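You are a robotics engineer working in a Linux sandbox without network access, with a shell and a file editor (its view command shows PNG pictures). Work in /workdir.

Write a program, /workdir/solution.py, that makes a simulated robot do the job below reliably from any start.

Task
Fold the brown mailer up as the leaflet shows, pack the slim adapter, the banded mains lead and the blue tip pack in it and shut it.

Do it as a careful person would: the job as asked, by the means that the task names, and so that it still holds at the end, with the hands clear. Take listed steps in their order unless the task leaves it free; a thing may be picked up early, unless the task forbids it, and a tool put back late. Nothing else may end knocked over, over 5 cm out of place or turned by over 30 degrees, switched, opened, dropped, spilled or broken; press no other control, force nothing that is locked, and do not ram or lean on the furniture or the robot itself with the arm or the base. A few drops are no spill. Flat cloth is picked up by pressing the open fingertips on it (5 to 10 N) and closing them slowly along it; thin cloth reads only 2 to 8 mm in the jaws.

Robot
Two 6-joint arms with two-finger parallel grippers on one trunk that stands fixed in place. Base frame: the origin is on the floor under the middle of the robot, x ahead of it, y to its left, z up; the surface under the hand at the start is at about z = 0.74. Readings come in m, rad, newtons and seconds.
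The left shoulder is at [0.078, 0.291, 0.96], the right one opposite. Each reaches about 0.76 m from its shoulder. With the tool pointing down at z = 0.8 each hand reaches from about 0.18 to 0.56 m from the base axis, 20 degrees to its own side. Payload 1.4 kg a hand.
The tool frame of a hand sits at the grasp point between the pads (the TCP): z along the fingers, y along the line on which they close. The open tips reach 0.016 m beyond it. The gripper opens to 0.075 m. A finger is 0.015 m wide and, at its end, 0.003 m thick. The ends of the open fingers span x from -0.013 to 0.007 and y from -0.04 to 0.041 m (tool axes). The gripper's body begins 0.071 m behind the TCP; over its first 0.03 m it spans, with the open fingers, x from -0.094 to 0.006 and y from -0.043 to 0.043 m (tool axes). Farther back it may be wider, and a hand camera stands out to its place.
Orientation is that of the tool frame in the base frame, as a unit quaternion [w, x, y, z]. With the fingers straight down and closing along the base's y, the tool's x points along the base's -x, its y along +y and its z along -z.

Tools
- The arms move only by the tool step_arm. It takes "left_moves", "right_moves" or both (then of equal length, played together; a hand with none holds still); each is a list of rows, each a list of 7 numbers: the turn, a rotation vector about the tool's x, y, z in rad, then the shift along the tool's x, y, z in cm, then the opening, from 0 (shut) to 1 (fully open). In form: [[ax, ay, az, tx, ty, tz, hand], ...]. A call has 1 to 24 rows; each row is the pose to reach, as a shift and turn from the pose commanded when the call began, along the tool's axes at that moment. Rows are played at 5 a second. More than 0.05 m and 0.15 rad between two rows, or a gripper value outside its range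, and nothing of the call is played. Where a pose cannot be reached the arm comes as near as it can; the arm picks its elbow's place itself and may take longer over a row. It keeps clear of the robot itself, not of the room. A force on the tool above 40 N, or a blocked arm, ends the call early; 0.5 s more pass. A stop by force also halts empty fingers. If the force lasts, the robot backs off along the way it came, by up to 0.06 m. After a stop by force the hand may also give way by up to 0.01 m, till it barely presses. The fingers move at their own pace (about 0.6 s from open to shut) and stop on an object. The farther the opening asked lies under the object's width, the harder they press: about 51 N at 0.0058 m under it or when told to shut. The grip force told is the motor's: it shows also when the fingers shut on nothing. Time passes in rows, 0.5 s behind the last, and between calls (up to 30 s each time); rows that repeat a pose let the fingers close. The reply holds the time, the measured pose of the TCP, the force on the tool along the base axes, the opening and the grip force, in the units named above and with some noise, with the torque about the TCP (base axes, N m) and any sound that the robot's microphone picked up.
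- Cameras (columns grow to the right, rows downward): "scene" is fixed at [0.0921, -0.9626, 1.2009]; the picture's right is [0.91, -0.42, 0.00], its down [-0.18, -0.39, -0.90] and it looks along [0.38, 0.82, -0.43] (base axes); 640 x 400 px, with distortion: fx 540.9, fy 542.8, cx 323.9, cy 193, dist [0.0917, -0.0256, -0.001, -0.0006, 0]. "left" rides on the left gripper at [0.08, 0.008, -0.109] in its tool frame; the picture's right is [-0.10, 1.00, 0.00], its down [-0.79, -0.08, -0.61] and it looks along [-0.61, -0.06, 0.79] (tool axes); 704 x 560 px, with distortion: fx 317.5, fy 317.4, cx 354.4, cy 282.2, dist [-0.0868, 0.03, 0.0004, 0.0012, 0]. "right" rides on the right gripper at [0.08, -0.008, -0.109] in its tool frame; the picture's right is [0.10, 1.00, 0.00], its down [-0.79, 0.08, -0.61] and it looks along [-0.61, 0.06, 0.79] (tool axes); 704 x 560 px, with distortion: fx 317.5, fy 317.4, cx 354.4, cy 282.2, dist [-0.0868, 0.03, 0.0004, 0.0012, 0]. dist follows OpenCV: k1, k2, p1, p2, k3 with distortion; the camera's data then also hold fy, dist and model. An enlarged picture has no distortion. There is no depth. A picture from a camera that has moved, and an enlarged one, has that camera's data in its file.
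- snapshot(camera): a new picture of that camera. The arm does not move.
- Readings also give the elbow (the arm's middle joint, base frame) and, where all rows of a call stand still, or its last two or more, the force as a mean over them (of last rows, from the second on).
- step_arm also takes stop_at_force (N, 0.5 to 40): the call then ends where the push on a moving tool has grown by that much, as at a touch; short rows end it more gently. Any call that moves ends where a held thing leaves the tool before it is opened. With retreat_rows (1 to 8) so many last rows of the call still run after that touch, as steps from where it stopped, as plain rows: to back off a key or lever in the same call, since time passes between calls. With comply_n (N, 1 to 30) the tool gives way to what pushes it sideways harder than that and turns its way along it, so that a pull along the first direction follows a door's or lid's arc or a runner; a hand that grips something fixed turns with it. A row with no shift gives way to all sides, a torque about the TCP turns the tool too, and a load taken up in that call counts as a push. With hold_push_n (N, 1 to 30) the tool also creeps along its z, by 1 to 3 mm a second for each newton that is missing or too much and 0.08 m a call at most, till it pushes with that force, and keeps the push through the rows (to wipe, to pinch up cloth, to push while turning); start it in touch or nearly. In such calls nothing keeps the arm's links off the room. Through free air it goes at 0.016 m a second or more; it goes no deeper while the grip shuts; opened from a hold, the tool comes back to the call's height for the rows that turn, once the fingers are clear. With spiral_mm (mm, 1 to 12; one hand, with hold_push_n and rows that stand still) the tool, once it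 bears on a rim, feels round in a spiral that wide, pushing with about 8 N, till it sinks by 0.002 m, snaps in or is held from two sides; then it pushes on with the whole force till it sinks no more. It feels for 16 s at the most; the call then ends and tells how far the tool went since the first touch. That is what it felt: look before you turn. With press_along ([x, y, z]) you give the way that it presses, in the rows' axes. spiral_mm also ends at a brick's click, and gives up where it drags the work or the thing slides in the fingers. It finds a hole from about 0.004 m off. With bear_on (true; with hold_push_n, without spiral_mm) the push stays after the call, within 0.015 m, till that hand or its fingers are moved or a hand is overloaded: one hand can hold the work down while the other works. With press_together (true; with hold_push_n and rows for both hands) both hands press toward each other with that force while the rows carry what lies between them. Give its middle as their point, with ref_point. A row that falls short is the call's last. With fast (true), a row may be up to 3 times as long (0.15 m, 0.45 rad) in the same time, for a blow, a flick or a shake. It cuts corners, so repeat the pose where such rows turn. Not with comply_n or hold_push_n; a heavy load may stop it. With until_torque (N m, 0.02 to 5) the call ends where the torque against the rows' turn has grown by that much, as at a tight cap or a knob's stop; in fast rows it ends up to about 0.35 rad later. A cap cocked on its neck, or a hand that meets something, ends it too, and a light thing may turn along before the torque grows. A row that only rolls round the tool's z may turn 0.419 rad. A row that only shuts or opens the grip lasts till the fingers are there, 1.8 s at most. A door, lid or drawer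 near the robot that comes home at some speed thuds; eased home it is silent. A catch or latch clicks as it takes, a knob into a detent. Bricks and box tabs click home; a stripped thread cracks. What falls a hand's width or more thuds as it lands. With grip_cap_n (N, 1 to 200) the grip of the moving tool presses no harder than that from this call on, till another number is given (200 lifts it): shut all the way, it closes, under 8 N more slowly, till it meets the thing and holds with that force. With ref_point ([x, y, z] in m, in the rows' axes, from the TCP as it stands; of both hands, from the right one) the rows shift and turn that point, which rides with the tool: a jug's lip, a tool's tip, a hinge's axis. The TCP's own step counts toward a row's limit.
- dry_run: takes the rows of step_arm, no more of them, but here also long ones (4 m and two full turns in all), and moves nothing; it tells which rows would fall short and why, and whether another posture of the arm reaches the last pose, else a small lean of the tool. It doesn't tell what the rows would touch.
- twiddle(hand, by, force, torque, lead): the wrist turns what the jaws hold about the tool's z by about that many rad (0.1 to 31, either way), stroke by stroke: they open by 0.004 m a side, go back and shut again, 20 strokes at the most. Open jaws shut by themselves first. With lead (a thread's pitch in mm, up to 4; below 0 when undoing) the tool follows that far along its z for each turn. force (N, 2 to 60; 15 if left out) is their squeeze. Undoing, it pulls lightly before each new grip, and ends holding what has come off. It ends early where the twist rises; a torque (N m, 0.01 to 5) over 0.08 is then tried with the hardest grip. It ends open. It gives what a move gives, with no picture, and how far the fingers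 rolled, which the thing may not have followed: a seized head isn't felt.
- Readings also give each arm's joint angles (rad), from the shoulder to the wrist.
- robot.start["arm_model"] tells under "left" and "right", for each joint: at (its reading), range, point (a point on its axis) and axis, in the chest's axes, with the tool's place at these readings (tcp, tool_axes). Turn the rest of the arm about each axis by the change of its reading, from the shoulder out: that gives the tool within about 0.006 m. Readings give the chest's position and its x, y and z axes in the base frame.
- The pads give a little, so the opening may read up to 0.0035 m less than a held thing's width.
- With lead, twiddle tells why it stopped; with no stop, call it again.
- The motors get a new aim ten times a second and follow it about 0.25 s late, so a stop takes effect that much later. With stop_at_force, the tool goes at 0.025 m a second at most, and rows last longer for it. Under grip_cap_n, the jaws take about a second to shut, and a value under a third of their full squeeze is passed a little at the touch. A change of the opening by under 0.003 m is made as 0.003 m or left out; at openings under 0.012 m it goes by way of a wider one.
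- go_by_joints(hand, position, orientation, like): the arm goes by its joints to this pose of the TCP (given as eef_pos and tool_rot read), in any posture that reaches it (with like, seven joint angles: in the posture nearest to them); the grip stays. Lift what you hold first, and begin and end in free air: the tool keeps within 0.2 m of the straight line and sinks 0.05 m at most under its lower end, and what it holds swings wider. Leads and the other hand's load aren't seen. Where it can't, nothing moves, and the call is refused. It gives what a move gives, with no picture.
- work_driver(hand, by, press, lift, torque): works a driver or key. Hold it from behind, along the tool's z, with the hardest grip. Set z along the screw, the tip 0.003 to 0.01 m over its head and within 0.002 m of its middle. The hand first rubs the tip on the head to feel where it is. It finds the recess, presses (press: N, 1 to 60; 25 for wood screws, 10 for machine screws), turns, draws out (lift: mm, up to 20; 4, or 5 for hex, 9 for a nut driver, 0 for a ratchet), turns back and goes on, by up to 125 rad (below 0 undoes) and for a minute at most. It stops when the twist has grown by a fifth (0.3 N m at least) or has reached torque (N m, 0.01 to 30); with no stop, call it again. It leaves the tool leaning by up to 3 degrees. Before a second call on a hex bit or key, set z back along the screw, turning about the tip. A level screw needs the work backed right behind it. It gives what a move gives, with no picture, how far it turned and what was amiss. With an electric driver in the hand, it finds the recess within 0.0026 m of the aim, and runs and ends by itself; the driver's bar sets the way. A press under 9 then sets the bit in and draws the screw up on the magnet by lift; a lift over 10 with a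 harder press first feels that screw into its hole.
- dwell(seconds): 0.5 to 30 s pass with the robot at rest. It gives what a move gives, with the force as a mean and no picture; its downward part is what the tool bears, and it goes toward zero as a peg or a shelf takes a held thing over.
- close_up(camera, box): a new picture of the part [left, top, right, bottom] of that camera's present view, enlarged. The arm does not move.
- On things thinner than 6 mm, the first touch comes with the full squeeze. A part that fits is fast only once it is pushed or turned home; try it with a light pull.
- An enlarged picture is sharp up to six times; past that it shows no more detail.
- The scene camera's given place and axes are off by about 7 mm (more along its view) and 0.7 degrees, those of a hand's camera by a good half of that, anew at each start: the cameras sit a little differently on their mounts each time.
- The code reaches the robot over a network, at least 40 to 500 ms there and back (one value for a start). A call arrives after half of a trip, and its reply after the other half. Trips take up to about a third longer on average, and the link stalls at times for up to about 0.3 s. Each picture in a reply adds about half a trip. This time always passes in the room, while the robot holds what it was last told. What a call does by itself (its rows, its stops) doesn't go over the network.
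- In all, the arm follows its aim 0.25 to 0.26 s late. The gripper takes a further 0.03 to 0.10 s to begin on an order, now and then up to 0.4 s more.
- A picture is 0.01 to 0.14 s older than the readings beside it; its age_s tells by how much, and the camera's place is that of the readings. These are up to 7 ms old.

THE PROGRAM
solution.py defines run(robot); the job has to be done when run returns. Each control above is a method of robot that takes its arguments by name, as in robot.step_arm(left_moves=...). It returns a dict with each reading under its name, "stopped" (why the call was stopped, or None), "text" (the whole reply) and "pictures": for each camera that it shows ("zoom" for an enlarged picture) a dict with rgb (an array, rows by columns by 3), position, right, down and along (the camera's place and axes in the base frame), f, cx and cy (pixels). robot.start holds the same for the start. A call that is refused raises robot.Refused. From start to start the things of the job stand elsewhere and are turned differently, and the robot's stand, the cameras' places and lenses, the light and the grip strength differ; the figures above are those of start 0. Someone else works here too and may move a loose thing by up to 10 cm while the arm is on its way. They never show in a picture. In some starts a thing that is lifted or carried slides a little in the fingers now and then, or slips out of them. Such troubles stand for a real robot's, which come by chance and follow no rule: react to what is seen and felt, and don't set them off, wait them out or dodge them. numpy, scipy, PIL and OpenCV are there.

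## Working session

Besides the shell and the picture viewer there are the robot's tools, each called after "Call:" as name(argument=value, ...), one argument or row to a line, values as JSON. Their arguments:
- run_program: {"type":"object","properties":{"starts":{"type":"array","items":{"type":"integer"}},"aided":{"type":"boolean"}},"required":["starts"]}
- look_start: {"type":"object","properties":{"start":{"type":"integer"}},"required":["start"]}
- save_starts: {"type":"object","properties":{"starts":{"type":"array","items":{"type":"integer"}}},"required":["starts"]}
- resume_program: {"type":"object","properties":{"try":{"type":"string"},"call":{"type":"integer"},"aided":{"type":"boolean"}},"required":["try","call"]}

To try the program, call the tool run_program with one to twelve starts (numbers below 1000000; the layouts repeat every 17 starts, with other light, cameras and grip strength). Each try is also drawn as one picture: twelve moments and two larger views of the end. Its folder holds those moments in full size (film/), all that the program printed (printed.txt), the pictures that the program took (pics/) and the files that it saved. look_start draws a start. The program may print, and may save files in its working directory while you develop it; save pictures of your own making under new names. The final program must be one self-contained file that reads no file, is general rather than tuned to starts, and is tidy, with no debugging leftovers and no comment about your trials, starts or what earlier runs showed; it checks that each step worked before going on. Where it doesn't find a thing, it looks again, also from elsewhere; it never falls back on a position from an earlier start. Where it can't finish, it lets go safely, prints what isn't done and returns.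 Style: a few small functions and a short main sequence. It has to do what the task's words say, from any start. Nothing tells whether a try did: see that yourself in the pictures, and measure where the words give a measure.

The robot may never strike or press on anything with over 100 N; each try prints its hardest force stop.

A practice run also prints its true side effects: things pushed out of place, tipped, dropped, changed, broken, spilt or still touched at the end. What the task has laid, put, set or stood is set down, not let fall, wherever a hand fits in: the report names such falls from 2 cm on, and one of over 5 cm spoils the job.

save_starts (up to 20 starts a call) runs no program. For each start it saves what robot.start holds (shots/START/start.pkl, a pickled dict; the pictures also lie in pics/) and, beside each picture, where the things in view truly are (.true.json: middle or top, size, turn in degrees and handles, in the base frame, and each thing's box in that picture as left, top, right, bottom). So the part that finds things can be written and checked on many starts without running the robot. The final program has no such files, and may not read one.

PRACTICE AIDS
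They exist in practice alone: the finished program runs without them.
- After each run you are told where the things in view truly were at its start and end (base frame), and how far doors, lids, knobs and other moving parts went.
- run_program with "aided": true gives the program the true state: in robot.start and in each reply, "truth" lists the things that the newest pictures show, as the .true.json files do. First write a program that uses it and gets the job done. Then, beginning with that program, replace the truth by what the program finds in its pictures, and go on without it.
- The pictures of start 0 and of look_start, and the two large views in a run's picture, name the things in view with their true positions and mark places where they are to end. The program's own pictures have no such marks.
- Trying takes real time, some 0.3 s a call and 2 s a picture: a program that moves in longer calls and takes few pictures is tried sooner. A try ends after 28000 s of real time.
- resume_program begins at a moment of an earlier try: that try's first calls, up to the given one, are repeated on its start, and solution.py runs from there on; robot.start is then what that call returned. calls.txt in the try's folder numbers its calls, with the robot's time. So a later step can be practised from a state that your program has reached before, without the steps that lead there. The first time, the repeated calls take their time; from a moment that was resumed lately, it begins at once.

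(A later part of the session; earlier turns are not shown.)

```bash
cd /workdir; ls src dev; wc -l src/*; cat src/a_base.py src/b_arm.py
```

```text
dev:
a.txt
arm1.py
arm2.py
b.txt
base0.py
base1.py
cal0.pkl
cal0.py
cal1.py
cal2.py
cal_0.py
cam.py
exp.py
fake.py
fit0.py
fr.py
geo.py
h_stop.py
h_truth.py
harness.py
kfit.py
kin0.py
lay.py
mean.npy
mk.py
mk.sh
mont.py
mv.py
off.py
pnp.py
show.py
showmean.py
sw2.py
sweep.py
t1.py
t10.py
t11.py
t12.py
t13.py
t14.py
t15.py
t16.py
t17.py
t18.py
t19.py
t2.py
t20.py
t21.py
t22.py
t23.py
t24.py
t25.py
t26.py
t27.py
t28.py
t3.py
t30.py
t31.py
t32.py
t33.py
t4.py
t5.py
t6.py
t7.py
t8.py
t9.py
tops.py

src:
a_base.py
b_arm.py
c_card.py
d_vision.py
e_things.py
e_track.py
f_setup.py
g_pack.py
h_fold.py
i_lid.py
z_cell.py
   82 src/a_base.py
  258 src/b_arm.py
   61 src/c_card.py
  244 src/d_vision.py
  129 src/e_things.py
   76 src/e_track.py
  119 src/f_setup.py
  174 src/g_pack.py
  281 src/h_fold.py
   95 src/i_lid.py
  115 src/z_cell.py
 1634 total
"""Fold a roll-end mailer from its flat blank, pack three things in it and shut it.

Lengths are in mm and forces in N; angles are in degrees, but joint angles in rad.
The mailer's frame lies on the table under the middle of its floor: x to the right, y toward
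the lid, z up. Every step is written for the right hand; the left one plays its mirror image.
"""
from collections import namedtuple
from contextlib import suppress
from itertools import product

import cv2
import numpy as np
from numpy.linalg import inv, norm
from scipy import ndimage
from scipy.optimize import least_squares
from scipy.spatial.transform import Rotation

TABLE = 740.
X, Y, Z = np.eye(3)


class Trouble(Exception):
    """A step did not work out."""


# ---------------------------------------------------------------- frames

def spin(vector):
    """The rotation matrix of a rotation vector in rad."""
    return cv2.Rodrigues(np.asarray(vector, float))[0]


def turn(axis, degrees):
    return spin(np.radians(degrees) * np.asarray(axis, float))


def unspin(rotation):
    return Rotation.from_matrix(rotation).as_rotvec()


def frame(place=(0, 0, 0), rotation=np.eye(3)):
    pose = np.eye(4)
    pose[:3, :3], pose[:3, 3] = rotation, place
    return pose


def nudge(six):
    """The frame of a shift and a rotation vector."""
    return frame(six[:3], spin(six[3:6]))


def on_table(x, y, yaw):
    return frame((x, y, TABLE), turn(Z, yaw))


def heading(pose):
    return np.degrees(np.arctan2(pose[1, 0], pose[0, 0]))


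def carry(pose, points):
    return np.asarray(points, float) @ pose[:3, :3].T + pose[:3, 3]


def between(a, b, share):
    rotation = a[:3, :3] @ spin(share * unspin(a[:3, :3].T @ b[:3, :3]))
    return frame(a[:3, 3] + share * (b[:3, 3] - a[:3, 3]), rotation)


def strides(a, b, shift, degrees):
    """How many steps of at most this size lead from one pose to the other."""
    step = inv(a) @ b
    return int(np.ceil(max(norm(step[:3, 3]) / shift, np.degrees(norm(unspin(step[:3, :3]))) / degrees)))


def polar(degrees, radius=1.):
    return radius * np.array([np.cos(np.radians(degrees)), np.sin(np.radians(degrees))])


def aim(camera, inward=0, back=0):
    """A tool that points down with its camera at this azimuth, then leans in and away from the robot."""
    return spin(np.radians([back, inward, 0])) @ turn(Z, camera) @ np.diag([1., -1, -1])


# ---------------------------------------------------------------- arms

LOW = np.array([-2.58, -1.535, .035, -1.535, .035, -2.059])
HIGH = np.array([3.01, 2.059, 3.054, 1.535, 3.106, 2.059])
STIFFNESS = np.array([80, 80, 80, 10, 10, 10]) * 1000.       # N mm per rad
FRICTION = np.array([.0073, .0078, .008, .02, .02, .015])    # rad by which an unloaded joint trails
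LOAD_FRICTION = np.array([0, 2.3, 2.3, 6, 0, 0]) * 1e-6      # rad more per N mm
SAG = np.array([0, -.0025, -.0045, 0, 0, 0])
BACKLASH = np.array([.0022, 0, 0, 0, .0023, 0])              # rad by which a link trails its motor
FLEX = .11 / STIFFNESS                                       # rad per N mm that the readings don't show
MASSES = ((1, (0, 0, 132), 1.2), (2, (130, 0, 60), 1.), (3, (40, 0, -50), .4), (6, (-30, 0, -124), .9))
TIP = frame((0, 0, 14))      # the fingertips, from the TCP; all poses below are theirs
WRIST = np.array([-44, 0, -180.3])
BULK = [(x, y * sign, z) for sign in (1, -1) for x, y, z in      # corners of the open fingers and of the camera
        ((7, 62, -70), (7, 62, -100), (-94, 62, -70), (-94, 62, -100), (104, 14, -120), (104, 14, -148))]
PEDESTAL = np.array([166, 425, 862])     # its upper front corner
DOWN = np.diag([-1., 1, -1])
OPEN = 75.
FINGER = OPEN / 2
BRISK, STEADY = (35, 8), (20, 5.7)   # mm and degrees a row


def links(side, q):
    """The frames of the six joints and of the fingertips."""
    square = np.pi / 2
    steps = [((60, 300 * side, 960), -side * q[0] * Z), ((20, 0, 0), q[1] * Y), ((0, 0, 264), (q[2] - square) * Y),
             ((245, 0, 60), (q[3] - square) * Y), ((0, 0, -74), side * (q[4] - square) * X),
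             ((0, 0, 0), side * q[5] * Z), (WRIST, np.pi * Y)]
    chain = [np.eye(4)]
    for place, vector in steps:
        chain.append(chain[-1] @ frame(place, spin(vector)))
    return chain[1:]


def joints_for(side, pose):
    """The joint angles of a fingertip pose, or None if it is too far away."""
    wrist = carry(pose, WRIST) - (60, 300 * side, 960)
    swing = np.arctan2(wrist[1], wrist[0])
    wrist, tool = spin(-swing * Z) @ wrist, spin(-swing * Z) @ pose[:3, :3]
    roll, pitch = np.arcsin(np.clip(tool[1, 2], -1, 1)), np.arctan2(-tool[0, 2], -tool[2, 2])
    out, up = wrist[0] - 20 + 74 * np.sin(pitch), wrist[2] + 74 * np.cos(pitch)
    upper, fore = 264, np.hypot(245, 60)
    cosine = (out ** 2 + up ** 2 - upper ** 2 - fore ** 2) / (2 * upper * fore)
    if abs(cosine) > 1:
        return None
    bend = np.arccos(cosine)
    shoulder = np.arctan2(out, up) - np.arctan2(fore * np.sin(bend), upper + fore * cosine)
    elbow = bend + np.arctan2(60, 245)
    rest = (spin(pitch * Y) @ spin(roll * X)).T @ tool @ DOWN
    return np.array([-side * swing, shoulder, elbow, pitch + np.pi - shoulder - elbow,
                     np.pi / 2 + side * roll, side * np.arctan2(rest[1, 0], rest[0, 0])])


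def jacobian(side, q):
    chain = links(side, q)
    axes = (-side * Z, Y, Y, Y, side * X, side * Z)
    axes = [link[:3, :3] @ axis for link, axis in zip(chain, axes)]
    return np.array([[*np.cross(axis, chain[6][:3, 3] - link[:3, 3]), *axis] for axis, link in zip(axes, chain)]).T


def gravity_load(side, q):
    chain, load = links(side, q), np.zeros(6)
    for link, middle, mass in MASSES:
        for j in range(1, min(link, 3) + 1):
            load[j] += np.cross(carry(chain[link], middle) - chain[j][:3, 3], 9.81 * mass * Z) @ chain[j][:3, 1]
    return load


def pedestal_gap(pose):
    return (np.abs(carry(pose, BULK)) - PEDESTAL).max(1).min()


Leg = namedtuple('Leg', 'hand poses grip push relax')
Order = namedtuple('Order', 'told goal travel push')


class Hand:
    """One arm: where it truly is, where it is meant to be, and what it is told so that it gets there."""

    def __init__(self, cell, name):
        self.cell, self.name = cell, name
        self.side = 1 if name == 'left' else -1
        self.errors = np.zeros(18)       # of the shoulder's place, the joints' zeros and the camera's mount
        shot = cell.reply['pictures'][name]
        axes = Rotation.from_matrix(np.array([shot['right'], shot['down'], shot['along']]).T).as_matrix()
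        self.given_mount = inv(self.reading()) @ frame(1000 * np.array(shot['position']), axes)
        self.opening = OPEN
        self.order, self.adrift = None, True
        self.take_stock()

    @property
    def other(self):
        return self.cell.right if self is self.cell.left else self.cell.left

    @property
    def width(self):
        return 1000 * self.cell.reply[self.name + '_gripper_width']

    def reading(self):
        w, x, y, z = self.cell.reply[self.name + '_tool_rot']
        place = 1000 * np.array(self.cell.reply[self.name + '_eef_pos'])
        return frame(place, Rotation.from_quat([x, y, z, w]).as_matrix()) @ TIP

    def joints(self):
        """The links' angles, but for the errors of their zeros."""
        q = joints_for(self.side, self.reading())
        return q - FLEX * gravity_load(self.side, q) - BACKLASH * self.order.travel

    def take_stock(self):
        """Go on from where the arm stands; what it was last told is then known only roughly."""
        self.order, self.adrift = Order(self.reading(), None, np.zeros(6), np.zeros(6)), True
        self.order = self.order._replace(goal=self.joints())

    def anchor(self):
        """In free air: give the present order as an absolute pose, so that relative rows start from a known one."""
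        if self.adrift:
            tcp = self.order.told @ inv(TIP)
            self.cell.call('go_by_joints', hand=self.name, position=(tcp[:3, 3] / 1000).tolist(),
                           orientation=np.roll(Rotation.from_matrix(tcp[:3, :3]).as_quat(), 1).tolist(),
                           like=self.cell.reply[self.name + '_joint angles'])
            self.adrift = False

    def stand(self, errors):
        shoulder = frame((60, 300 * self.side, 960))
        return shoulder @ nudge(errors) @ inv(shoulder)

    def pose(self, q=None, errors=None):
        """The true fingertip pose at these joint angles."""
        q, errors = self.joints() if q is None else q, self.errors if errors is None else errors
        return self.stand(errors) @ links(self.side, q + errors[6:12])[6]

    def mount(self, errors=None):
        """The camera's true pose in the fingertips' frame."""
        return self.given_mount @ nudge((self.errors if errors is None else errors)[12:])

    def goal(self):
        return self.pose(self.order.goal)

    def slack(self, pose):
        """How far the joints stay from their limits at this pose, and the hand from the robot's pedestal."""
        q = joints_for(self.side, inv(self.stand(self.errors)) @ pose)
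        if q is None:
            return -np.inf
        q = q - self.errors[6:12]
        return min((q - LOW).min(), (HIGH - q).min(), q[2] - .3, pedestal_gap(links(self.side, q)[6]) / 150)

    def solve(self, pose):
        """The joint angles for a true pose; at a joint's limit the tool's lean gives way."""
        pose, zero = inv(self.stand(self.errors)) @ pose, self.errors[6:12]
        q = joints_for(self.side, pose)
        if q is None:
            raise Trouble(f'a place is out of the {self.name} hand\'s reach')
        low, high, weight = LOW + zero + .06, HIGH + zero - .06, np.array([1, 1, 1, 30, 30, 30])
        for _ in range(6 if (q < low).any() or (q > high).any() else 0):
            q = np.clip(q, low, high)
            free, now = (q > low) & (q < high), links(self.side, q)[6]
            miss = np.r_[(pose - now)[:3, 3], unspin(pose[:3, :3] @ now[:3, :3].T)]
            rates = jacobian(self.side, q)[:, free]
            q[free] += np.linalg.lstsq(rates * weight[:, None], weight * miss, rcond=None)[0]
        return q - zero

    def lead(self, q, travel, push):
        """The order that makes the soft joints come to rest at q, pushing with this force and torque.

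        Where that order would lie in the pedestal, the hand pushes less and leans away from it.
        """
        flip, axes = np.array([-self.side, 1, 1]), self.cell.mailer.pose[:3, :3]
        full = jacobian(self.side, q).T @ np.r_[axes @ (flip * push[:3]), axes @ (-self.side * flip * push[3:])]
        weight = gravity_load(self.side, q)
        for give in np.linspace(0, 1, 41):
            torque = (1 - give) * full
            trail = FRICTION + BACKLASH + LOAD_FRICTION * np.abs(weight + torque)
            told = q + SAG + FLEX * weight + trail * travel + torque / STIFFNESS
            told = links(self.side, np.clip(told, LOW, HIGH))[6]
            told[:3, :3] = turn(Y, 12 * give) @ told[:3, :3]
            if pedestal_gap(told) > 1:
                break
        return Order(told, q, travel, push)

    def at(self, x, y, z, tool, finger=0, within=None):
        """The pose that puts the point `finger` along the jaws at this place of the mailer's (mirrored) frame."""
        flip, swap = np.diag([-self.side, 1, 1]), np.diag([1, -self.side, 1])
        local = frame(flip @ (np.array([x, y, z]) - finger * tool[:, 1]), flip @ tool @ swap)
        return (self.cell.mailer.pose if within is None else within) @ local

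    def where(self, finger=0):
        return carry(inv(self.cell.mailer.pose) @ self.pose(), (0, -self.side * finger, 0)) * (-self.side, 1, 1)

    def to(self, *poses, grip=None, push=None, relax=False):
        """This hand's part in a move: poses to pass, the jaws' opening, and the force (and torque) to end with."""
        push = self.order.push if push is None else np.r_[push, np.zeros(5)][:6]
        return Leg(self, poses or (self.goal(),), self.opening if grip is None else grip, push, relax)

    def go(self, *poses, grip=None, push=None, relax=False, **how):
        move(self.to(*poses, grip=grip, push=push, relax=relax), **how)


def stations(legs, pace, least):
    """The hands' poses row by row, in step with each other."""
    rows, last = [], [leg.hand.goal() for leg in legs]
    for i in range(max(len(leg.poses) for leg in legs)):
        ahead = [leg.poses[min(i, len(leg.poses) - 1)] for leg in legs]
        count = max(least, *(strides(a, b, *pace) for a, b in zip(last, ahead)))
        rows += [[between(a, b, (k + 1) / count) for a, b in zip(last, ahead)] for k in range(count)]
        last = ahead
    return rows


def orders(legs, rows):
    """What the hands are told row by row, with more rows where an order would jump."""
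    told, last = [], [leg.hand.order for leg in legs]
    for i, poses in enumerate(rows):
        share, ahead = (i + 1) / len(rows), []
        for leg, pose, before in zip(legs, poses, last):
            hand, q = leg.hand, leg.hand.solve(pose)
            travel = np.clip(before.travel + (q - before.goal) / .003, -1, 1)
            ahead.append(hand.lead(q, hand.order.travel * (1 - share) if leg.relax else travel,
                                   hand.order.push + share * (leg.push - hand.order.push)))
        count = max(1, *(strides(a.told, b.told, 46, 8.3) for a, b in zip(last, ahead)))
        told += [[b._replace(told=between(a.told, b.told, (k + 1) / count)) for a, b in zip(last, ahead)]
                 for k in range(count)]
        last = ahead
    return told


def row_of(hand, told, opening):
    step = TIP @ inv(hand.order.told) @ told @ inv(TIP)
    return [*unspin(step[:3, :3]).tolist(), *(step[:3, 3] / 10).tolist(), float(opening / OPEN)]


def move(*legs, pace=STEADY, hold=1, least=1, ramp=False, squeeze=None):
    """Play the legs together. `hold` rows wait at the end; with `ramp` the jaws move in step with the way."""
    cell = legs[0].hand.cell
    pace = (pace, STEADY[1]) if np.isscalar(pace) else pace
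    told = orders(legs, stations(legs, pace, least))
    shares = [(i + 1) / len(told) if ramp else 1 for i in range(len(told))] + [1] * hold
    openings = [[leg.hand.opening + share * (leg.grip - leg.hand.opening) for leg in legs] for share in shares]
    told += told[-1:] * hold
    for first in range(0, len(told), 24):
        part = list(zip(told, openings))[first:first + 24]
        rows = {leg.hand.name + '_moves': [row_of(leg.hand, row[i].told, jaws[i]) for row, jaws in part]
                for i, leg in enumerate(legs)}
        reply = cell.call('step_arm', **rows, **({'grip_cap_n': squeeze} if squeeze else {}))
        for leg, order, opening in zip(legs, *part[-1]):
            leg.hand.order, leg.hand.opening = order, opening
        if reply['stopped']:
            idle = [hand.to() for hand in cell.hands if hand.order.push.any() and hand.name + '_moves' not in rows]
            for hand in cell.hands:
                hand.take_stock()
            if 'held thing' not in reply['stopped']:
                raise Trouble(reply['stopped'])
            return move(*(leg._replace(poses=leg.poses[-1:]) for leg in legs), *idle, pace=pace, hold=hold)
        short = [hand for hand in cell.hands if f'{hand.name} hand out of reach' in reply['text']]
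        for hand in short:
            hand.take_stock()
        if short:
            raise Trouble(f'the {short[0].name} arm fell short')
```

```bash
cd /workdir; cat src/c_card.py src/f_setup.py src/z_cell.py
```

```text
# ---------------------------------------------------------------- the mailer

CARD, WALL = 3., 69.      # the card's thickness and the folded mailer's height
Panel = namedtuple('Panel', 'parent hinge axis corners')
EAR = [(100, 67.5), (156, 67.5), (160, 71), (160, 114), (135, 127.5), (100, 130)]
HALF_TUCK = [(88, 256), (88, 297), (85, 309), (78, 316), (67, 318.5)]


def mirrored(corners):
    return [(-x, y) for x, y in corners[::-1]]


def blank_panels():
    """The blank's panels: each with its parent, its crease and its corners as it lies flat."""
    panels = {'floor': Panel(None, (0, 0), (1, 0), [(-103.2, -64), (103.2, -64), (103.2, 64), (-103.2, 64)]),
              'front': Panel('floor', (0, -64), (-1, 0), [(-100, -132), (100, -132), (100, -64), (-100, -64)]),
              'back': Panel('floor', (0, 64), (1, 0), [(-100, 64), (100, 64), (100, 132), (-100, 132)]),
              'lid': Panel('back', (0, 132), (1, 0), [(-92, 132), (92, 132), (92, 256), (-92, 256)]),
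              'tuck': Panel('lid', (0, 256), (1, 0), HALF_TUCK + mirrored(HALF_TUCK))}
    sides = {'front ear': ('front', 100, [(x, -y) for x, y in EAR[::-1]]),
             'back ear': ('back', 100, EAR),
             'outer wall': ('floor', 103.2, [(103.2, -65.5), (171.3, -65.5), (171.3, 65.5), (103.2, 65.5)]),
             'wall top': ('outer wall', 171.3, [(171.3, -61.5), (178.2, -61.3), (178.2, 61.3), (171.3, 61.5)]),
             'inner wall': ('wall top', 178.2, [(178.2, -61.3), (244.3, -58.5), (244.3, 58.5), (178.2, 61.3)]),
             'wing': ('lid', 92, [(92, 136), (105, 138), (117, 145), (130, 157), (142, 173), (151.5, 188),
                                  (151.5, 229), (92, 250)])}
    for side, sign in ('right', 1), ('left', -1):
        for name, (parent, x, corners) in sides.items():
            panels[f'{side} {name}'] = Panel(parent if parent in panels else f'{side} {parent}', (sign * x, 0),
                                             (0, -sign), corners if sign > 0 else mirrored(corners))
    return panels


PANELS = blank_panels()


def panel_poses(angles):
    """Each panel's pose in the mailer's frame, with the creases at these angles."""
    poses = {None: np.eye(4)}
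    for name, panel in PANELS.items():
        hinge = frame((*panel.hinge, CARD / 2))
        fold = frame(rotation=turn((*panel.axis, 0), angles.get(name, 0)))
        poses[name] = poses[panel.parent] @ hinge @ fold @ inv(hinge)
    return poses


class Mailer:
    """Where the mailer stands and how far each crease is folded."""

    def __init__(self):
        self.pose = on_table(385, 0, -90)
        self.angles = dict.fromkeys(list(PANELS)[1:], 0.)


    def stands(self):
        return self.angles['back'] > 45

    def holds(self, place):
        x, y, _ = carry(inv(self.pose), place[:3, 3])
        return self.stands() and abs(x) < 95 and abs(y) < 64


# ---------------------------------------------------------------- getting ready

STATIONS = [on_table(x, y, -90) for x, y in ((385, 0), (380, 20), (372, 40), (368, 60), (365, 80))]
HALF_ROOM = [(200, -150), (285, -90), (285, -50), (385, -50), (385, 90), (280, 120), (185, 150), (172, 250), (110, 335)]
ROOM = HALF_ROOM + mirrored(HALF_ROOM)       # what the blank and the hands need of the table
DRAG_SPOTS = (195, -35), (195, 35), (140, -40), (140, 40), (130, -95), (130, 95)
WIDE_VIEWS = ((150, -50, 220, aim(-90, 5, 0)), (380, -85, 220, aim(-90, 0, 0)), (340, 20, 220, aim(-90, 5, 20)),
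              (240, 0, 200, aim(-20, 20, 5)))
CLOSE_VIEWS = ((150, 0, 160, aim(0, 50, 0)), (130, -60, 110, aim(0, 25, 15)), (200, -10, 100, aim(-90, 45, 20)),
               (160, 40, 120, aim(-90, -5, 30)), (150, 20, 110, aim(-90, 0, 10)))


def tour(cell, views, within):
    """Both hands' pictures from each of these views."""
    pictures = []
    for view in views:
        move(*(hand.to(hand.at(*view, within=within), grip=OPEN, push=0) for hand in cell.hands), pace=BRISK, hold=2)
        pictures += [snapshot(hand) for hand in cell.hands]
        for hand in cell.hands:
            hand.anchor()
    return pictures


def study_blank(cell, views, within):
    """Find the flat blank and use it as a gauge for the arms and cameras; gives the pictures."""
    for shift in (0, 0, 0), (30, 0, 30), (-30, 20, 30):
        pictures = tour(cell, views, within @ frame(shift))
        sightings = sight_all(pictures, find_blank(pictures))
        if all(sum(s.picture.hand is hand for s in sightings) > 1 for hand in cell.hands):
            if calibrate(cell, cell.rounds + [sightings]) < 2:
                cell.rounds.append(sightings)
                return pictures
    raise Trouble('the flat blank was not found')


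def find_things(cell, pictures, things):
    """Note where the things lie, looking again from elsewhere for any that the pictures don't show."""
    for thing in things:
        for shift in (0, 0, 0), (0, -30, 40), (0, 60, 20), None:
            place = find_thing(cell, pictures, thing)
            if place is not None:
                break
            if shift is None:
                raise Trouble(f'the {thing.name} was not found')
            pictures = tour(cell, WIDE_VIEWS[1:3], STATIONS[0] @ frame(shift))
        cell.places[thing] = place


def under_blank(*poses):
    return np.any([cover(pose, panel.corners) for pose in poses for panel in PANELS.values()], 0)


def grown(cells, margin):
    return ndimage.distance_transform_edt(~cells) * CELL <= margin


def survey(cell):
    """Find everything, map the free table and choose the place at which to work."""
    pictures = study_blank(cell, WIDE_VIEWS, STATIONS[0])
    find_things(cell, pictures, (LEAD, ADAPTER, PACK))
    loose = [cover(place, footprint(thing, 22)) for thing, place in cell.places.items()]
    free = bare_table(pictures) | grown(under_blank(cell.mailer.pose), 12) | np.any(loose, 0)
    cell.taken = ndimage.binary_opening(~free, iterations=1)
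    behind = cell.taken & (MAP_X[:, None] > 380)
    cell.station = min(STATIONS, key=lambda station: (behind & cover(station, ROOM)).sum() + station[1, 3] / 20)


def way_of_blank(cell):
    return [between(cell.mailer.pose, cell.station, share) for share in np.linspace(0, 1, 7)]


def on_blank(hand, spot, blank, z=1):
    """The pose of a finger on a spot of the blank; the tool stays square to the robot."""
    return frame(hand.at(*spot, z, np.eye(3), within=blank)[:3, 3],
                 hand.at(0, 0, 0, aim(0, 10, 0), within=hand.cell.station)[:3, :3])


def drag_spot(hand, way):
    """The spot of the blank that the hand reaches best all along the way."""
    return max(DRAG_SPOTS, key=lambda spot: min(hand.slack(on_blank(hand, spot, blank)) for blank in way))


def drag_blank(cell):
    """Slide the flat blank to the working place with a fingertip of each hand."""
    way, hands = way_of_blank(cell), cell.hands
    paths = {h: [on_blank(h, drag_spot(h, way), blank) for blank in way] for h in hands}

    def left_to_go(hand):
        return (paths[hand][-1] - hand.pose())[:3, 3] * (1, 1, 0)

    def pull(hand):
        ahead = (-hand.side, 1, 1) * (left_to_go(hand) @ way[0][:3, :3])
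        return 5 * ahead / max(norm(ahead), 10) - 8 * Z

    move(*(h.to(*(frame(z * Z) @ paths[h][0] for z in (110, 16)), grip=0) for h in hands), pace=BRISK, hold=0)
    move(*(h.to(paths[h][0]) for h in hands), pace=6, hold=0)
    move(*(h.to(push=-8 * Z) for h in hands), least=3, hold=0)
    move(*(h.to(push=pull(h)) for h in hands), least=2, hold=0)
    move(*(h.to(*paths[h][1:]) for h in hands), pace=10)
    for _ in range(3):
        if max(norm(left_to_go(h)) for h in hands) > 3:
            move(*(h.to(frame(np.clip(left_to_go(h), -15, 15)) @ h.goal()) for h in hands), pace=6)
    move(*(h.to(paths[h][-1], push=0, relax=True) for h in hands), least=3, hold=0)
    move(*(h.to(frame(120 * Z) @ h.goal()) for h in hands), hold=0)


def square_blank(cell):
    """Bring the blank to the working place, with the loose things out of the way."""
    for _ in range(4):
        for thing in THINGS:
            see_to(cell, thing, park, well_placed)
        if not agree(cell.mailer.pose, cell.station, 10, 2.5):
            drag_blank(cell)
        study_blank(cell, CLOSE_VIEWS, cell.station)
        if agree(cell.mailer.pose, cell.station, 12, 3):
            return
    raise Trouble('the blank would not slide into place')

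# ---------------------------------------------------------------- the job

class Cell:
    """The robot with its two hands, and what is known of the mailer."""

    def __init__(self, robot):
        self.robot, self.reply, self.mailer = robot, robot.start, Mailer()
        self.left, self.right = Hand(self, 'left'), Hand(self, 'right')
        self.hands = self.left, self.right
        self.rounds = []          # sightings of the flat blank
        self.places = {}          # where each thing was last seen
        self.taken = None         # the map's cells that are not free table
        self.station = STATIONS[0]    # the pose at which the mailer is folded
        self.load = None          # the grasp of the thing that is being carried, and where it came from
        self.attempt = 0          # how often the present step has been tried before

    def call(self, control, **arguments):
        try:
            reply = getattr(self.robot, control)(**arguments)
        except self.robot.Refused as refusal:
            raise Trouble(str(refusal))
        if 'left_eef_pos' in reply:
            self.reply = reply
        return reply


def let_go(cell):
    """Put back what is being carried; then ease off, loosen both grips and draw the hands away."""
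    load, cell.load = cell.load, None
    if load:
        set_down(*load, holding(*load, CARRY_HEIGHT))
    move(*(h.to(push=0, relax=True) for h in cell.hands), least=2, hold=0)
    move(*(h.to(grip=min(OPEN, h.width + 20)) for h in cell.hands), hold=2)
    low = [h for h in cell.hands if h.where()[2] < 170]
    for hand in low:
        backed = hand.goal() @ frame(-40 * Z)
        hand.go(backed, frame(max(0, 90 - hand.where()[2]) * Z) @ backed, hold=0)
    rest(*cell.hands)


def attempt(cell, action, *arguments):
    """Do one action; if it runs into trouble, let go."""
    try:
        action(*arguments)
    except Trouble as trouble:
        print(f'{action.__name__}: {trouble}')
        let_go(cell)


def ensure(action, hands, least, expected):
    """Repeat a folding action until the first of the creases that it works on is seen folded at least this far."""
    cell = hands[0].cell
    names = [[name if name in PANELS else f'{hand.name} {name}' for name in expected] for hand in hands]
    for cell.attempt in range(5):
        attempt(cell, action, *hands)
        look(cell, {name: angle for own in names for name, angle in zip(own, expected.values())})
        if all(cell.mailer.angles[own[0]] >= least for own in names):
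            return
    raise Trouble(f'the {names[0][0]} would not fold')


def see_to(cell, thing, action, done):
    """Repeat an action on a thing until it is seen to be done."""
    for _ in range(8):
        if done(cell, thing):
            return
        attempt(cell, action, cell, thing)
    raise Trouble(f'could not {action.__name__} the {thing.name}')


def fold_mailer(cell):
    left, right = [cell.left], [cell.right]
    survey(cell)
    square_blank(cell)
    rest(*cell.hands)
    for hand in right, left:
        ensure(prise_flap, hand, 11, {'inner wall': 15})
        ensure(prise_back_ear, hand, 10, {'back ear': 15})
    ensure(prise_front, right, 7, {'front': 11})
    ensure(raise_front, right, 77, {'front': 86})
    for hand in right, left:
        ensure(fold_front_ear, hand, 78, {'front ear': 87})
    ensure(right_front, right, 81, {'front': 87})
    for hand in right, left:
        ensure(fold_back_ear, hand, 82, {'back ear': 90})
    for hand in right, left:
        ensure(fold_side, hand, 83, {'outer wall': 90, 'wall top': 81, 'inner wall': 98, 'back': 90})


def pack_things(cell):
    for thing in THINGS:
        see_to(cell, thing, pack, packed)


def shut_mailer(cell):
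    ensure(bend_wings, cell.hands, 40, {'wing': 57})
    ensure(crease_wings, cell.hands, 86, {'wing': 94})
    ensure(bend_tuck, [cell.right], 22, {'tuck': 34, 'lid': 0})
    ensure(lower_lid, [cell.right], 60, {'lid': 72, 'tuck': 100})
    ensure(press_lid, [cell.right], 86, {'lid': 91})


def run(robot):
    cell = Cell(robot)
    to_do = {'folded': fold_mailer, 'packed': pack_things, 'shut': shut_mailer}
    try:
        for done, stage in list(to_do.items()):
            stage(cell)
            del to_do[done]
        print('The mailer is folded, packed and shut.')
    except Trouble as trouble:
        with suppress(Trouble):
            let_go(cell)
        print(f'Stopped because {trouble}. The mailer is not {", not ".join(to_do)}.')
```

```bash
cd /workdir; cat src/g_pack.py src/i_lid.py
```

```text
# ---------------------------------------------------------------- carrying things

Grasp = namedtuple('Grasp', 'hand thing way_round along lean tilt')
CARRY_HEIGHT = 105


def packing_grasp(hand, thing, way_round=0):
    """The grasp that fits in the mailer: across the thing's near end, leaning toward the lid."""
    return Grasp(hand, thing, way_round, -25 * (thing.size[0] > OPEN), 15, 0)


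def awkwardness(grasp):
    change = np.subtract(grasp[3:], packing_grasp(*grasp[:2])[3:])
    return np.abs(change) @ (.3, 1, 3) + grasp.way_round % 180 / 5


def span(grasp):
    return grasp.thing.size[0 if grasp.way_round % 180 else 1]


def holding(grasp, place, height=0):
    """The pose that holds a thing this high over a place whose x runs along the thing."""
    hand, thing, way_round, along, lean, tilt = grasp
    return hand.at(0, along, thing.size[2] / 2 - 3 + abs(tilt) / 4 + height, turn(Y, tilt) @ aim(-90, 0, lean),
                   within=place @ frame(rotation=turn(Z, way_round - 90)))


def lid_gap(pose, mailer):
    """How far a hand stays beside or in front of the lid of a mailer that stands here."""
    x, y, _ = carry(inv(mailer) @ pose, BULK).T
    return max(np.abs(x).min() - 160, 50 - y.max())


def ease(grasp, place, mailer=None):
    """The room that a grasp leaves to the arm's limits and, if there is one, to the standing mailer."""
    poses = [holding(grasp, place, height) for height in (0, CARRY_HEIGHT)]
    return min(*map(grasp.hand.slack, poses), 1 if mailer is None else lid_gap(poses[0], mailer) / 150)


def choose_grasp(cell, thing, mailer=None):
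    """The plainest grasp that reaches the thing with some room to spare; None if there is none."""
    place, long = cell.places[thing], thing.size[0] > OPEN
    hand = cell.left if place[1, 3] > cell.station[1, 3] else cell.right
    kinds = product(range(0, 360, 180 if long else 90), (-25, 0, 25) if long else (0,), range(-15, 46, 10),
                    (0, 8, -8, 15, -15))
    eases = {grasp: ease(grasp, place, mailer) for grasp in (Grasp(hand, thing, *kind) for kind in kinds)}
    best = max(eases, key=lambda grasp: 500 * min(eases[grasp], .15) + eases[grasp] - awkwardness(grasp))
    return best if eases[best] > .02 else None


def holds(grasp):
    return abs(grasp.hand.width - span(grasp)) < 5


def note(cell, thing, place):
    """Remember where a thing was seen, or forget its place if it was not."""
    cell.places.pop(thing, None)
    if place is not None:
        cell.places[thing] = place


def close_in(grasp):
    """Come down on a thing, watching it on the way, and grip it. False if it is not where it was thought to be."""
    hand, thing, cell = grasp.hand, grasp.thing, grasp.hand.cell
    for height, pace, slip in (CARRY_HEIGHT, BRISK, 25), (40, 20, 10), (0, 12, 8):
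        place = cell.places[thing]
        hand.go(holding(grasp, place, height), grip=min(OPEN, span(grasp) + 28), push=0, pace=pace, hold=2)
        seen = fit_thing([snapshot(hand)], thing, place)
        if seen is None or not agree(seen, place, slip, slip):
            hand.go(holding(grasp, place, CARRY_HEIGHT), pace=BRISK)
            note(cell, thing, find_thing(cell, [snapshot(hand)], thing))
            return False
        if height:
            cell.places[thing] = seen
    hand.go(grip=0, squeeze=30, hold=6)
    if not holds(grasp):
        hand.go(grip=OPEN, hold=3)
        hand.go(holding(grasp, place, CARRY_HEIGHT))
    return holds(grasp)


def locate(cell, thing):
    """Where the thing lies; it is looked for if that is not known."""
    if thing not in cell.places:
        rest(*cell.hands)
        find_things(cell, tour(cell, WIDE_VIEWS[:2], STATIONS[0]), [thing])
        rest(*cell.hands)
    return cell.places[thing]


def pick(cell, thing):
    """Lift a thing; gives the grasp, or None if that failed."""
    grasp = choose_grasp(cell, thing, cell.mailer.pose if cell.mailer.stands() else None)
    if not grasp:
        raise Trouble(f'the {thing.name} is out of reach')
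    if cell.mailer.stands():
        grasp.hand.go(grasp.hand.at(290, -50, 130, aim(-90, 0, 20)), pace=BRISK, hold=0)
    if close_in(grasp):
        cell.load = grasp, cell.places.pop(thing)
        grasp.hand.go(frame(30 * Z) @ grasp.hand.goal(), hold=0)
        return grasp._replace(way_round=grasp.way_round % 180)


def set_down(grasp, place, *way):
    """Carry the held thing along a way, lower it to its place and let go; whether it is then seen there."""
    hand, thing, cell = grasp.hand, grasp.thing, grasp.hand.cell
    hand.go(*way, holding(grasp, place, 60), pace=BRISK)
    if not holds(grasp):
        cell.load = None
        hand.go(holding(grasp, place, CARRY_HEIGHT), grip=OPEN, pace=BRISK)
        return False
    hand.go(holding(grasp, place, 15), holding(grasp, place, -1), pace=10)
    cell.load = None
    hand.go(grip=span(grasp) + 6, hold=3)
    hand.go(holding(grasp, place, 30), frame(-10 * X) @ holding(grasp, place, CARRY_HEIGHT))
    seen = fit_thing([snapshot(hand)], thing, place)
    note(cell, thing, seen)
    return seen is not None and agree(seen, place, 14, 12)


def needed_room(cell):
    return cover(cell.station, ROOM) | grown(under_blank(*way_of_blank(cell)), 10)


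def parking_place(cell, grasp):
    """A free spot beside the working room that the hand reaches with ease."""
    others = [cover(place, footprint(thing, 15)) for thing, place in cell.places.items()]
    blocked = np.any([grown(cell.taken, 10), needed_room(cell), *others], 0) | (MAP_X[:, None] < 260)
    away = np.hypot(MAP_X[:, None] - 380, MAP_Y - 340 * grasp.hand.side)
    evidence = (-1. * blocked - away / 2e4 - (away > 210)).astype(np.float32)
    stencil = cover(np.eye(4), oblong(max(grasp.thing.size[0] + 20, 90), 90), *[CELL * np.arange(-25, 26)] * 2)

    def merit(score, place):
        later = max(ease(packing_grasp(*grasp[:2], way_round), place, cell.station) for way_round in (0, 180))
        return score - abs(heading(place)) / 2e4 + min(ease(grasp, place), later, .25)

    stencil = (stencil / stencil.sum()).astype(np.float32)
    found = [best_match(evidence + 3, stencil, [yaw]) for yaw in range(-180, 180, 30)]
    return max(found, key=lambda pair: merit(*pair))[1]


def park(cell, thing):
    """Set a thing down out of the way, where it is easy to take again."""
    locate(cell, thing)
    grasp = pick(cell, thing)
    if grasp:
        set_down(grasp, parking_place(cell, grasp), frame(40 * Z) @ grasp.hand.goal())
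        grasp.hand.go(grasp.hand.at(*WIDE_VIEWS[0], within=cell.station), grip=OPEN, pace=BRISK)


def well_placed(cell, thing):
    """Whether a thing is out of the way of the folding and can be packed from where it lies."""
    if (cover(locate(cell, thing), footprint(thing, 0)) & needed_room(cell)).any():
        return False
    grasp = choose_grasp(cell, thing, cell.station)
    return grasp and not awkwardness(grasp)


def pack(cell, thing):
    """Lay a thing in its place in the mailer, keeping in front of the standing lid."""
    grasp = pick(cell, thing)
    if grasp:
        hand, berth = grasp.hand, cell.mailer.pose @ frame((*thing.berth, CARD), turn(Z, 90))
        beside = hand.at(290, -45, CARRY_HEIGHT + 8, aim(-90, 0, grasp.lean + 5))
        set_down(grasp, berth, frame(80 * Z) @ hand.goal(), beside,
                 holding(grasp, berth @ frame(-15 * X), CARRY_HEIGHT))
        hand.go(hand.at(200, -50, 125, aim(-90, 0, 20)), pace=BRISK, hold=0)
        look(cell)


def packed(cell, thing):
    return cell.mailer.holds(locate(cell, thing))

# ---------------------------------------------------------------- the lid

def on_lid(panel, x, y, z=1.5, **angles):
    """Where a point of the flat blank lies when the back wall stands, with the lid's creases at these angles."""
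    return carry(panel_poses({'back': 90, **angles})[panel], (x, y, z))


def bend_wings(*hands):
    """Take both wings and bend them in as far as the hands can."""
    def wing(hand, angle, x=125):
        return astride(hand, 'right wing', x, 200 + .55 * (x - 125), 60, {'back': 90, 'right wing': angle})

    move(*(h.to(h.at(210, 0, 185, aim(0, 50, 10)), wing(h, 5, 185), grip=52) for h in hands), pace=BRISK, hold=0)
    move(*(h.to(wing(h, 5)) for h in hands), pace=12)
    move(*(h.to(grip=0) for h in hands), squeeze=200, hold=3)
    move(*(h.to(*(wing(h, angle) for angle in (20, 35, 50, 65)), push=(0, 0, -2, 0, 0, -160)) for h in hands), hold=0)
    for hand in hands:
        hand.go(*(wing(hand, angle) for angle in (80, 96, 112)))
        hand.go(*(wing(hand, angle) for angle in (96, 80, 62)), push=0, pace=(20, 8), hold=0)
    move(*(h.to(grip=30) for h in hands), hold=2)
    move(*(h.to(wing(h, 62, 175), h.at(165, 15, 170, aim(-45, 55, 20))) for h in hands), pace=BRISK, hold=0)


def crease_wings(*hands):
    """Push both wings over onto the lid and pinch them there; they spring back square."""
    def jaws(x, ahead, grip, push=None, **how):
        move(*(h.to(h.at(x, 62.5 - ahead, 142.5, aim(0, 55, 0), grip / 2), grip=grip, push=push) for h in hands),
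             ramp=True, **how)

    jaws(160, 33, 60, pace=BRISK, hold=0)
    jaws(122, 33, 55, pace=12)
    for x, ahead, grip, force in (100, 37, 52, 2), (85, 36, 44, 3.5), (66, 30, 35, 3), (64, 12, 16, 1):
        jaws(x, ahead, grip, -force * X, pace=8, least=3)
    move(*(h.to(h.at(64, 61, 142.5, aim(0, 55, 0)), grip=0, push=0) for h in hands), squeeze=25, hold=4)
    jaws(66, 36, 44, squeeze=200, least=3, hold=0)
    jaws(125, 40, 55, pace=15, hold=0)
    move(*(h.to(h.at(190, 0, 170, aim(-30, 40, 15))) for h in hands), pace=BRISK, hold=0)


def bend_tuck(hand):
    """Take the tuck from above and bend it forward."""
    def tuck(angle, y=288):
        return astride(hand, 'tuck', 30, y, 28, {'back': 90, 'tuck': angle})

    hand.go(hand.at(170, -40, 220, aim(-45, 15, 22)), hand.at(70, 10, 290, aim(0, 25, 20)), tuck(10, 330),
            grip=OPEN, pace=BRISK, hold=0)
    hand.go(tuck(10), pace=12)
    hand.go(grip=0, squeeze=200, hold=3)
    hand.go(tuck(30), tuck(50), tuck(74), push=(0, 0, -4, 120), pace=(20, 4.6))
    hand.go(tuck(38), push=0, hold=0)
    hand.go(grip=FINGER, hold=2)
    hand.go(tuck(38, 335), hand.at(190, -20, 230, aim(-10, 30, 30)), pace=BRISK, hold=0)


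def lower_lid(hand):
    """Draw the lid down by its tuck, fold the tuck under and slip it in behind the front wall."""
    helper, stop = hand.other, aim(-75, 52, -12)

    def on_tuck(lid, tuck, back, grip, off=0):
        return hand.at(*on_lid('tuck', 15, 290, off, lid=lid, tuck=tuck), aim(0, 20, back), grip / 2)

    def draw(lid, tuck, back, grip, push):
        move(hand.to(on_tuck(lid, tuck, back, grip), grip=grip, push=(0, *push)),
             helper.to(push=-max(0, push[0] - 2) * Y), ramp=True, pace=8)

    start, bent = (hand.cell.mailer.angles[name] for name in ('lid', 'tuck'))
    move(hand.to(hand.at(130, 0, 265, aim(0, 25, 18)), on_tuck(start, bent, 16, 0, -22), grip=0), helper.to(grip=0),
         pace=BRISK, hold=0)
    hand.go(on_tuck(start, bent, 16, 0, -5), pace=10)
    for lid, tuck, back, push in (8, 46, 12, (-1, -1.5)), (25, 48, 10, (-.5, -2)):
        if lid > start:
            draw(lid, max(tuck, bent), back, 0, push)
    draw(45, max(52, bent), 10, OPEN, (0, -2))
    helper.go(helper.at(160, 55, 125, aim(-60, 45, 5)), helper.at(100, 84, 85, aim(-75, 52, -5)),
              helper.at(-5, 84, 35, stop), pace=BRISK, hold=0)
    helper.go(helper.at(-5, 69, 25, stop), pace=10)
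    for lid, tuck, back, ahead, down in ((48, 70, 10, 4, 2), (50, 92, 15, 5, 2), (52, 110, 15, 5.5, 2.5),
                                         (60, 113, 18, 5, 3.5), (66, 113, 22, 5, 4), (73, 110, 26, 4.5, 5)):
        draw(lid, tuck, back, OPEN, (ahead, -down))
    move(hand.to(on_tuck(72, 100, 26, OPEN, -6), push=0), helper.to(push=0), pace=6, hold=0)
    hand.go(hand.at(15, -72, 150, aim(0, 20, 20), FINGER), hold=0)
    helper.go(helper.at(-5, 84, 35, stop), helper.at(100, 84, 95, aim(-75, 52, -5)),
              helper.at(160, 55, 125, aim(-60, 45, 5)), pace=BRISK, hold=0)


def press_lid(hand):
    """Press the lid home."""
    tool = aim(0, 20, 10)
    hand.go(hand.at(25, -30, 135, tool), grip=0, pace=BRISK, hold=2)
    for y, z, force in (-34, 98, 2), (-38, 85, 3), (-40, 75, 4), (-40, 70, 6), (-40, 70, 12):
        hand.go(hand.at(25, y, z, tool), push=-force * Z, pace=8)
    hand.go(push=-2 * Z, least=3)
    hand.go(hand.at(25, -40, 120, tool), push=0, pace=8)
```

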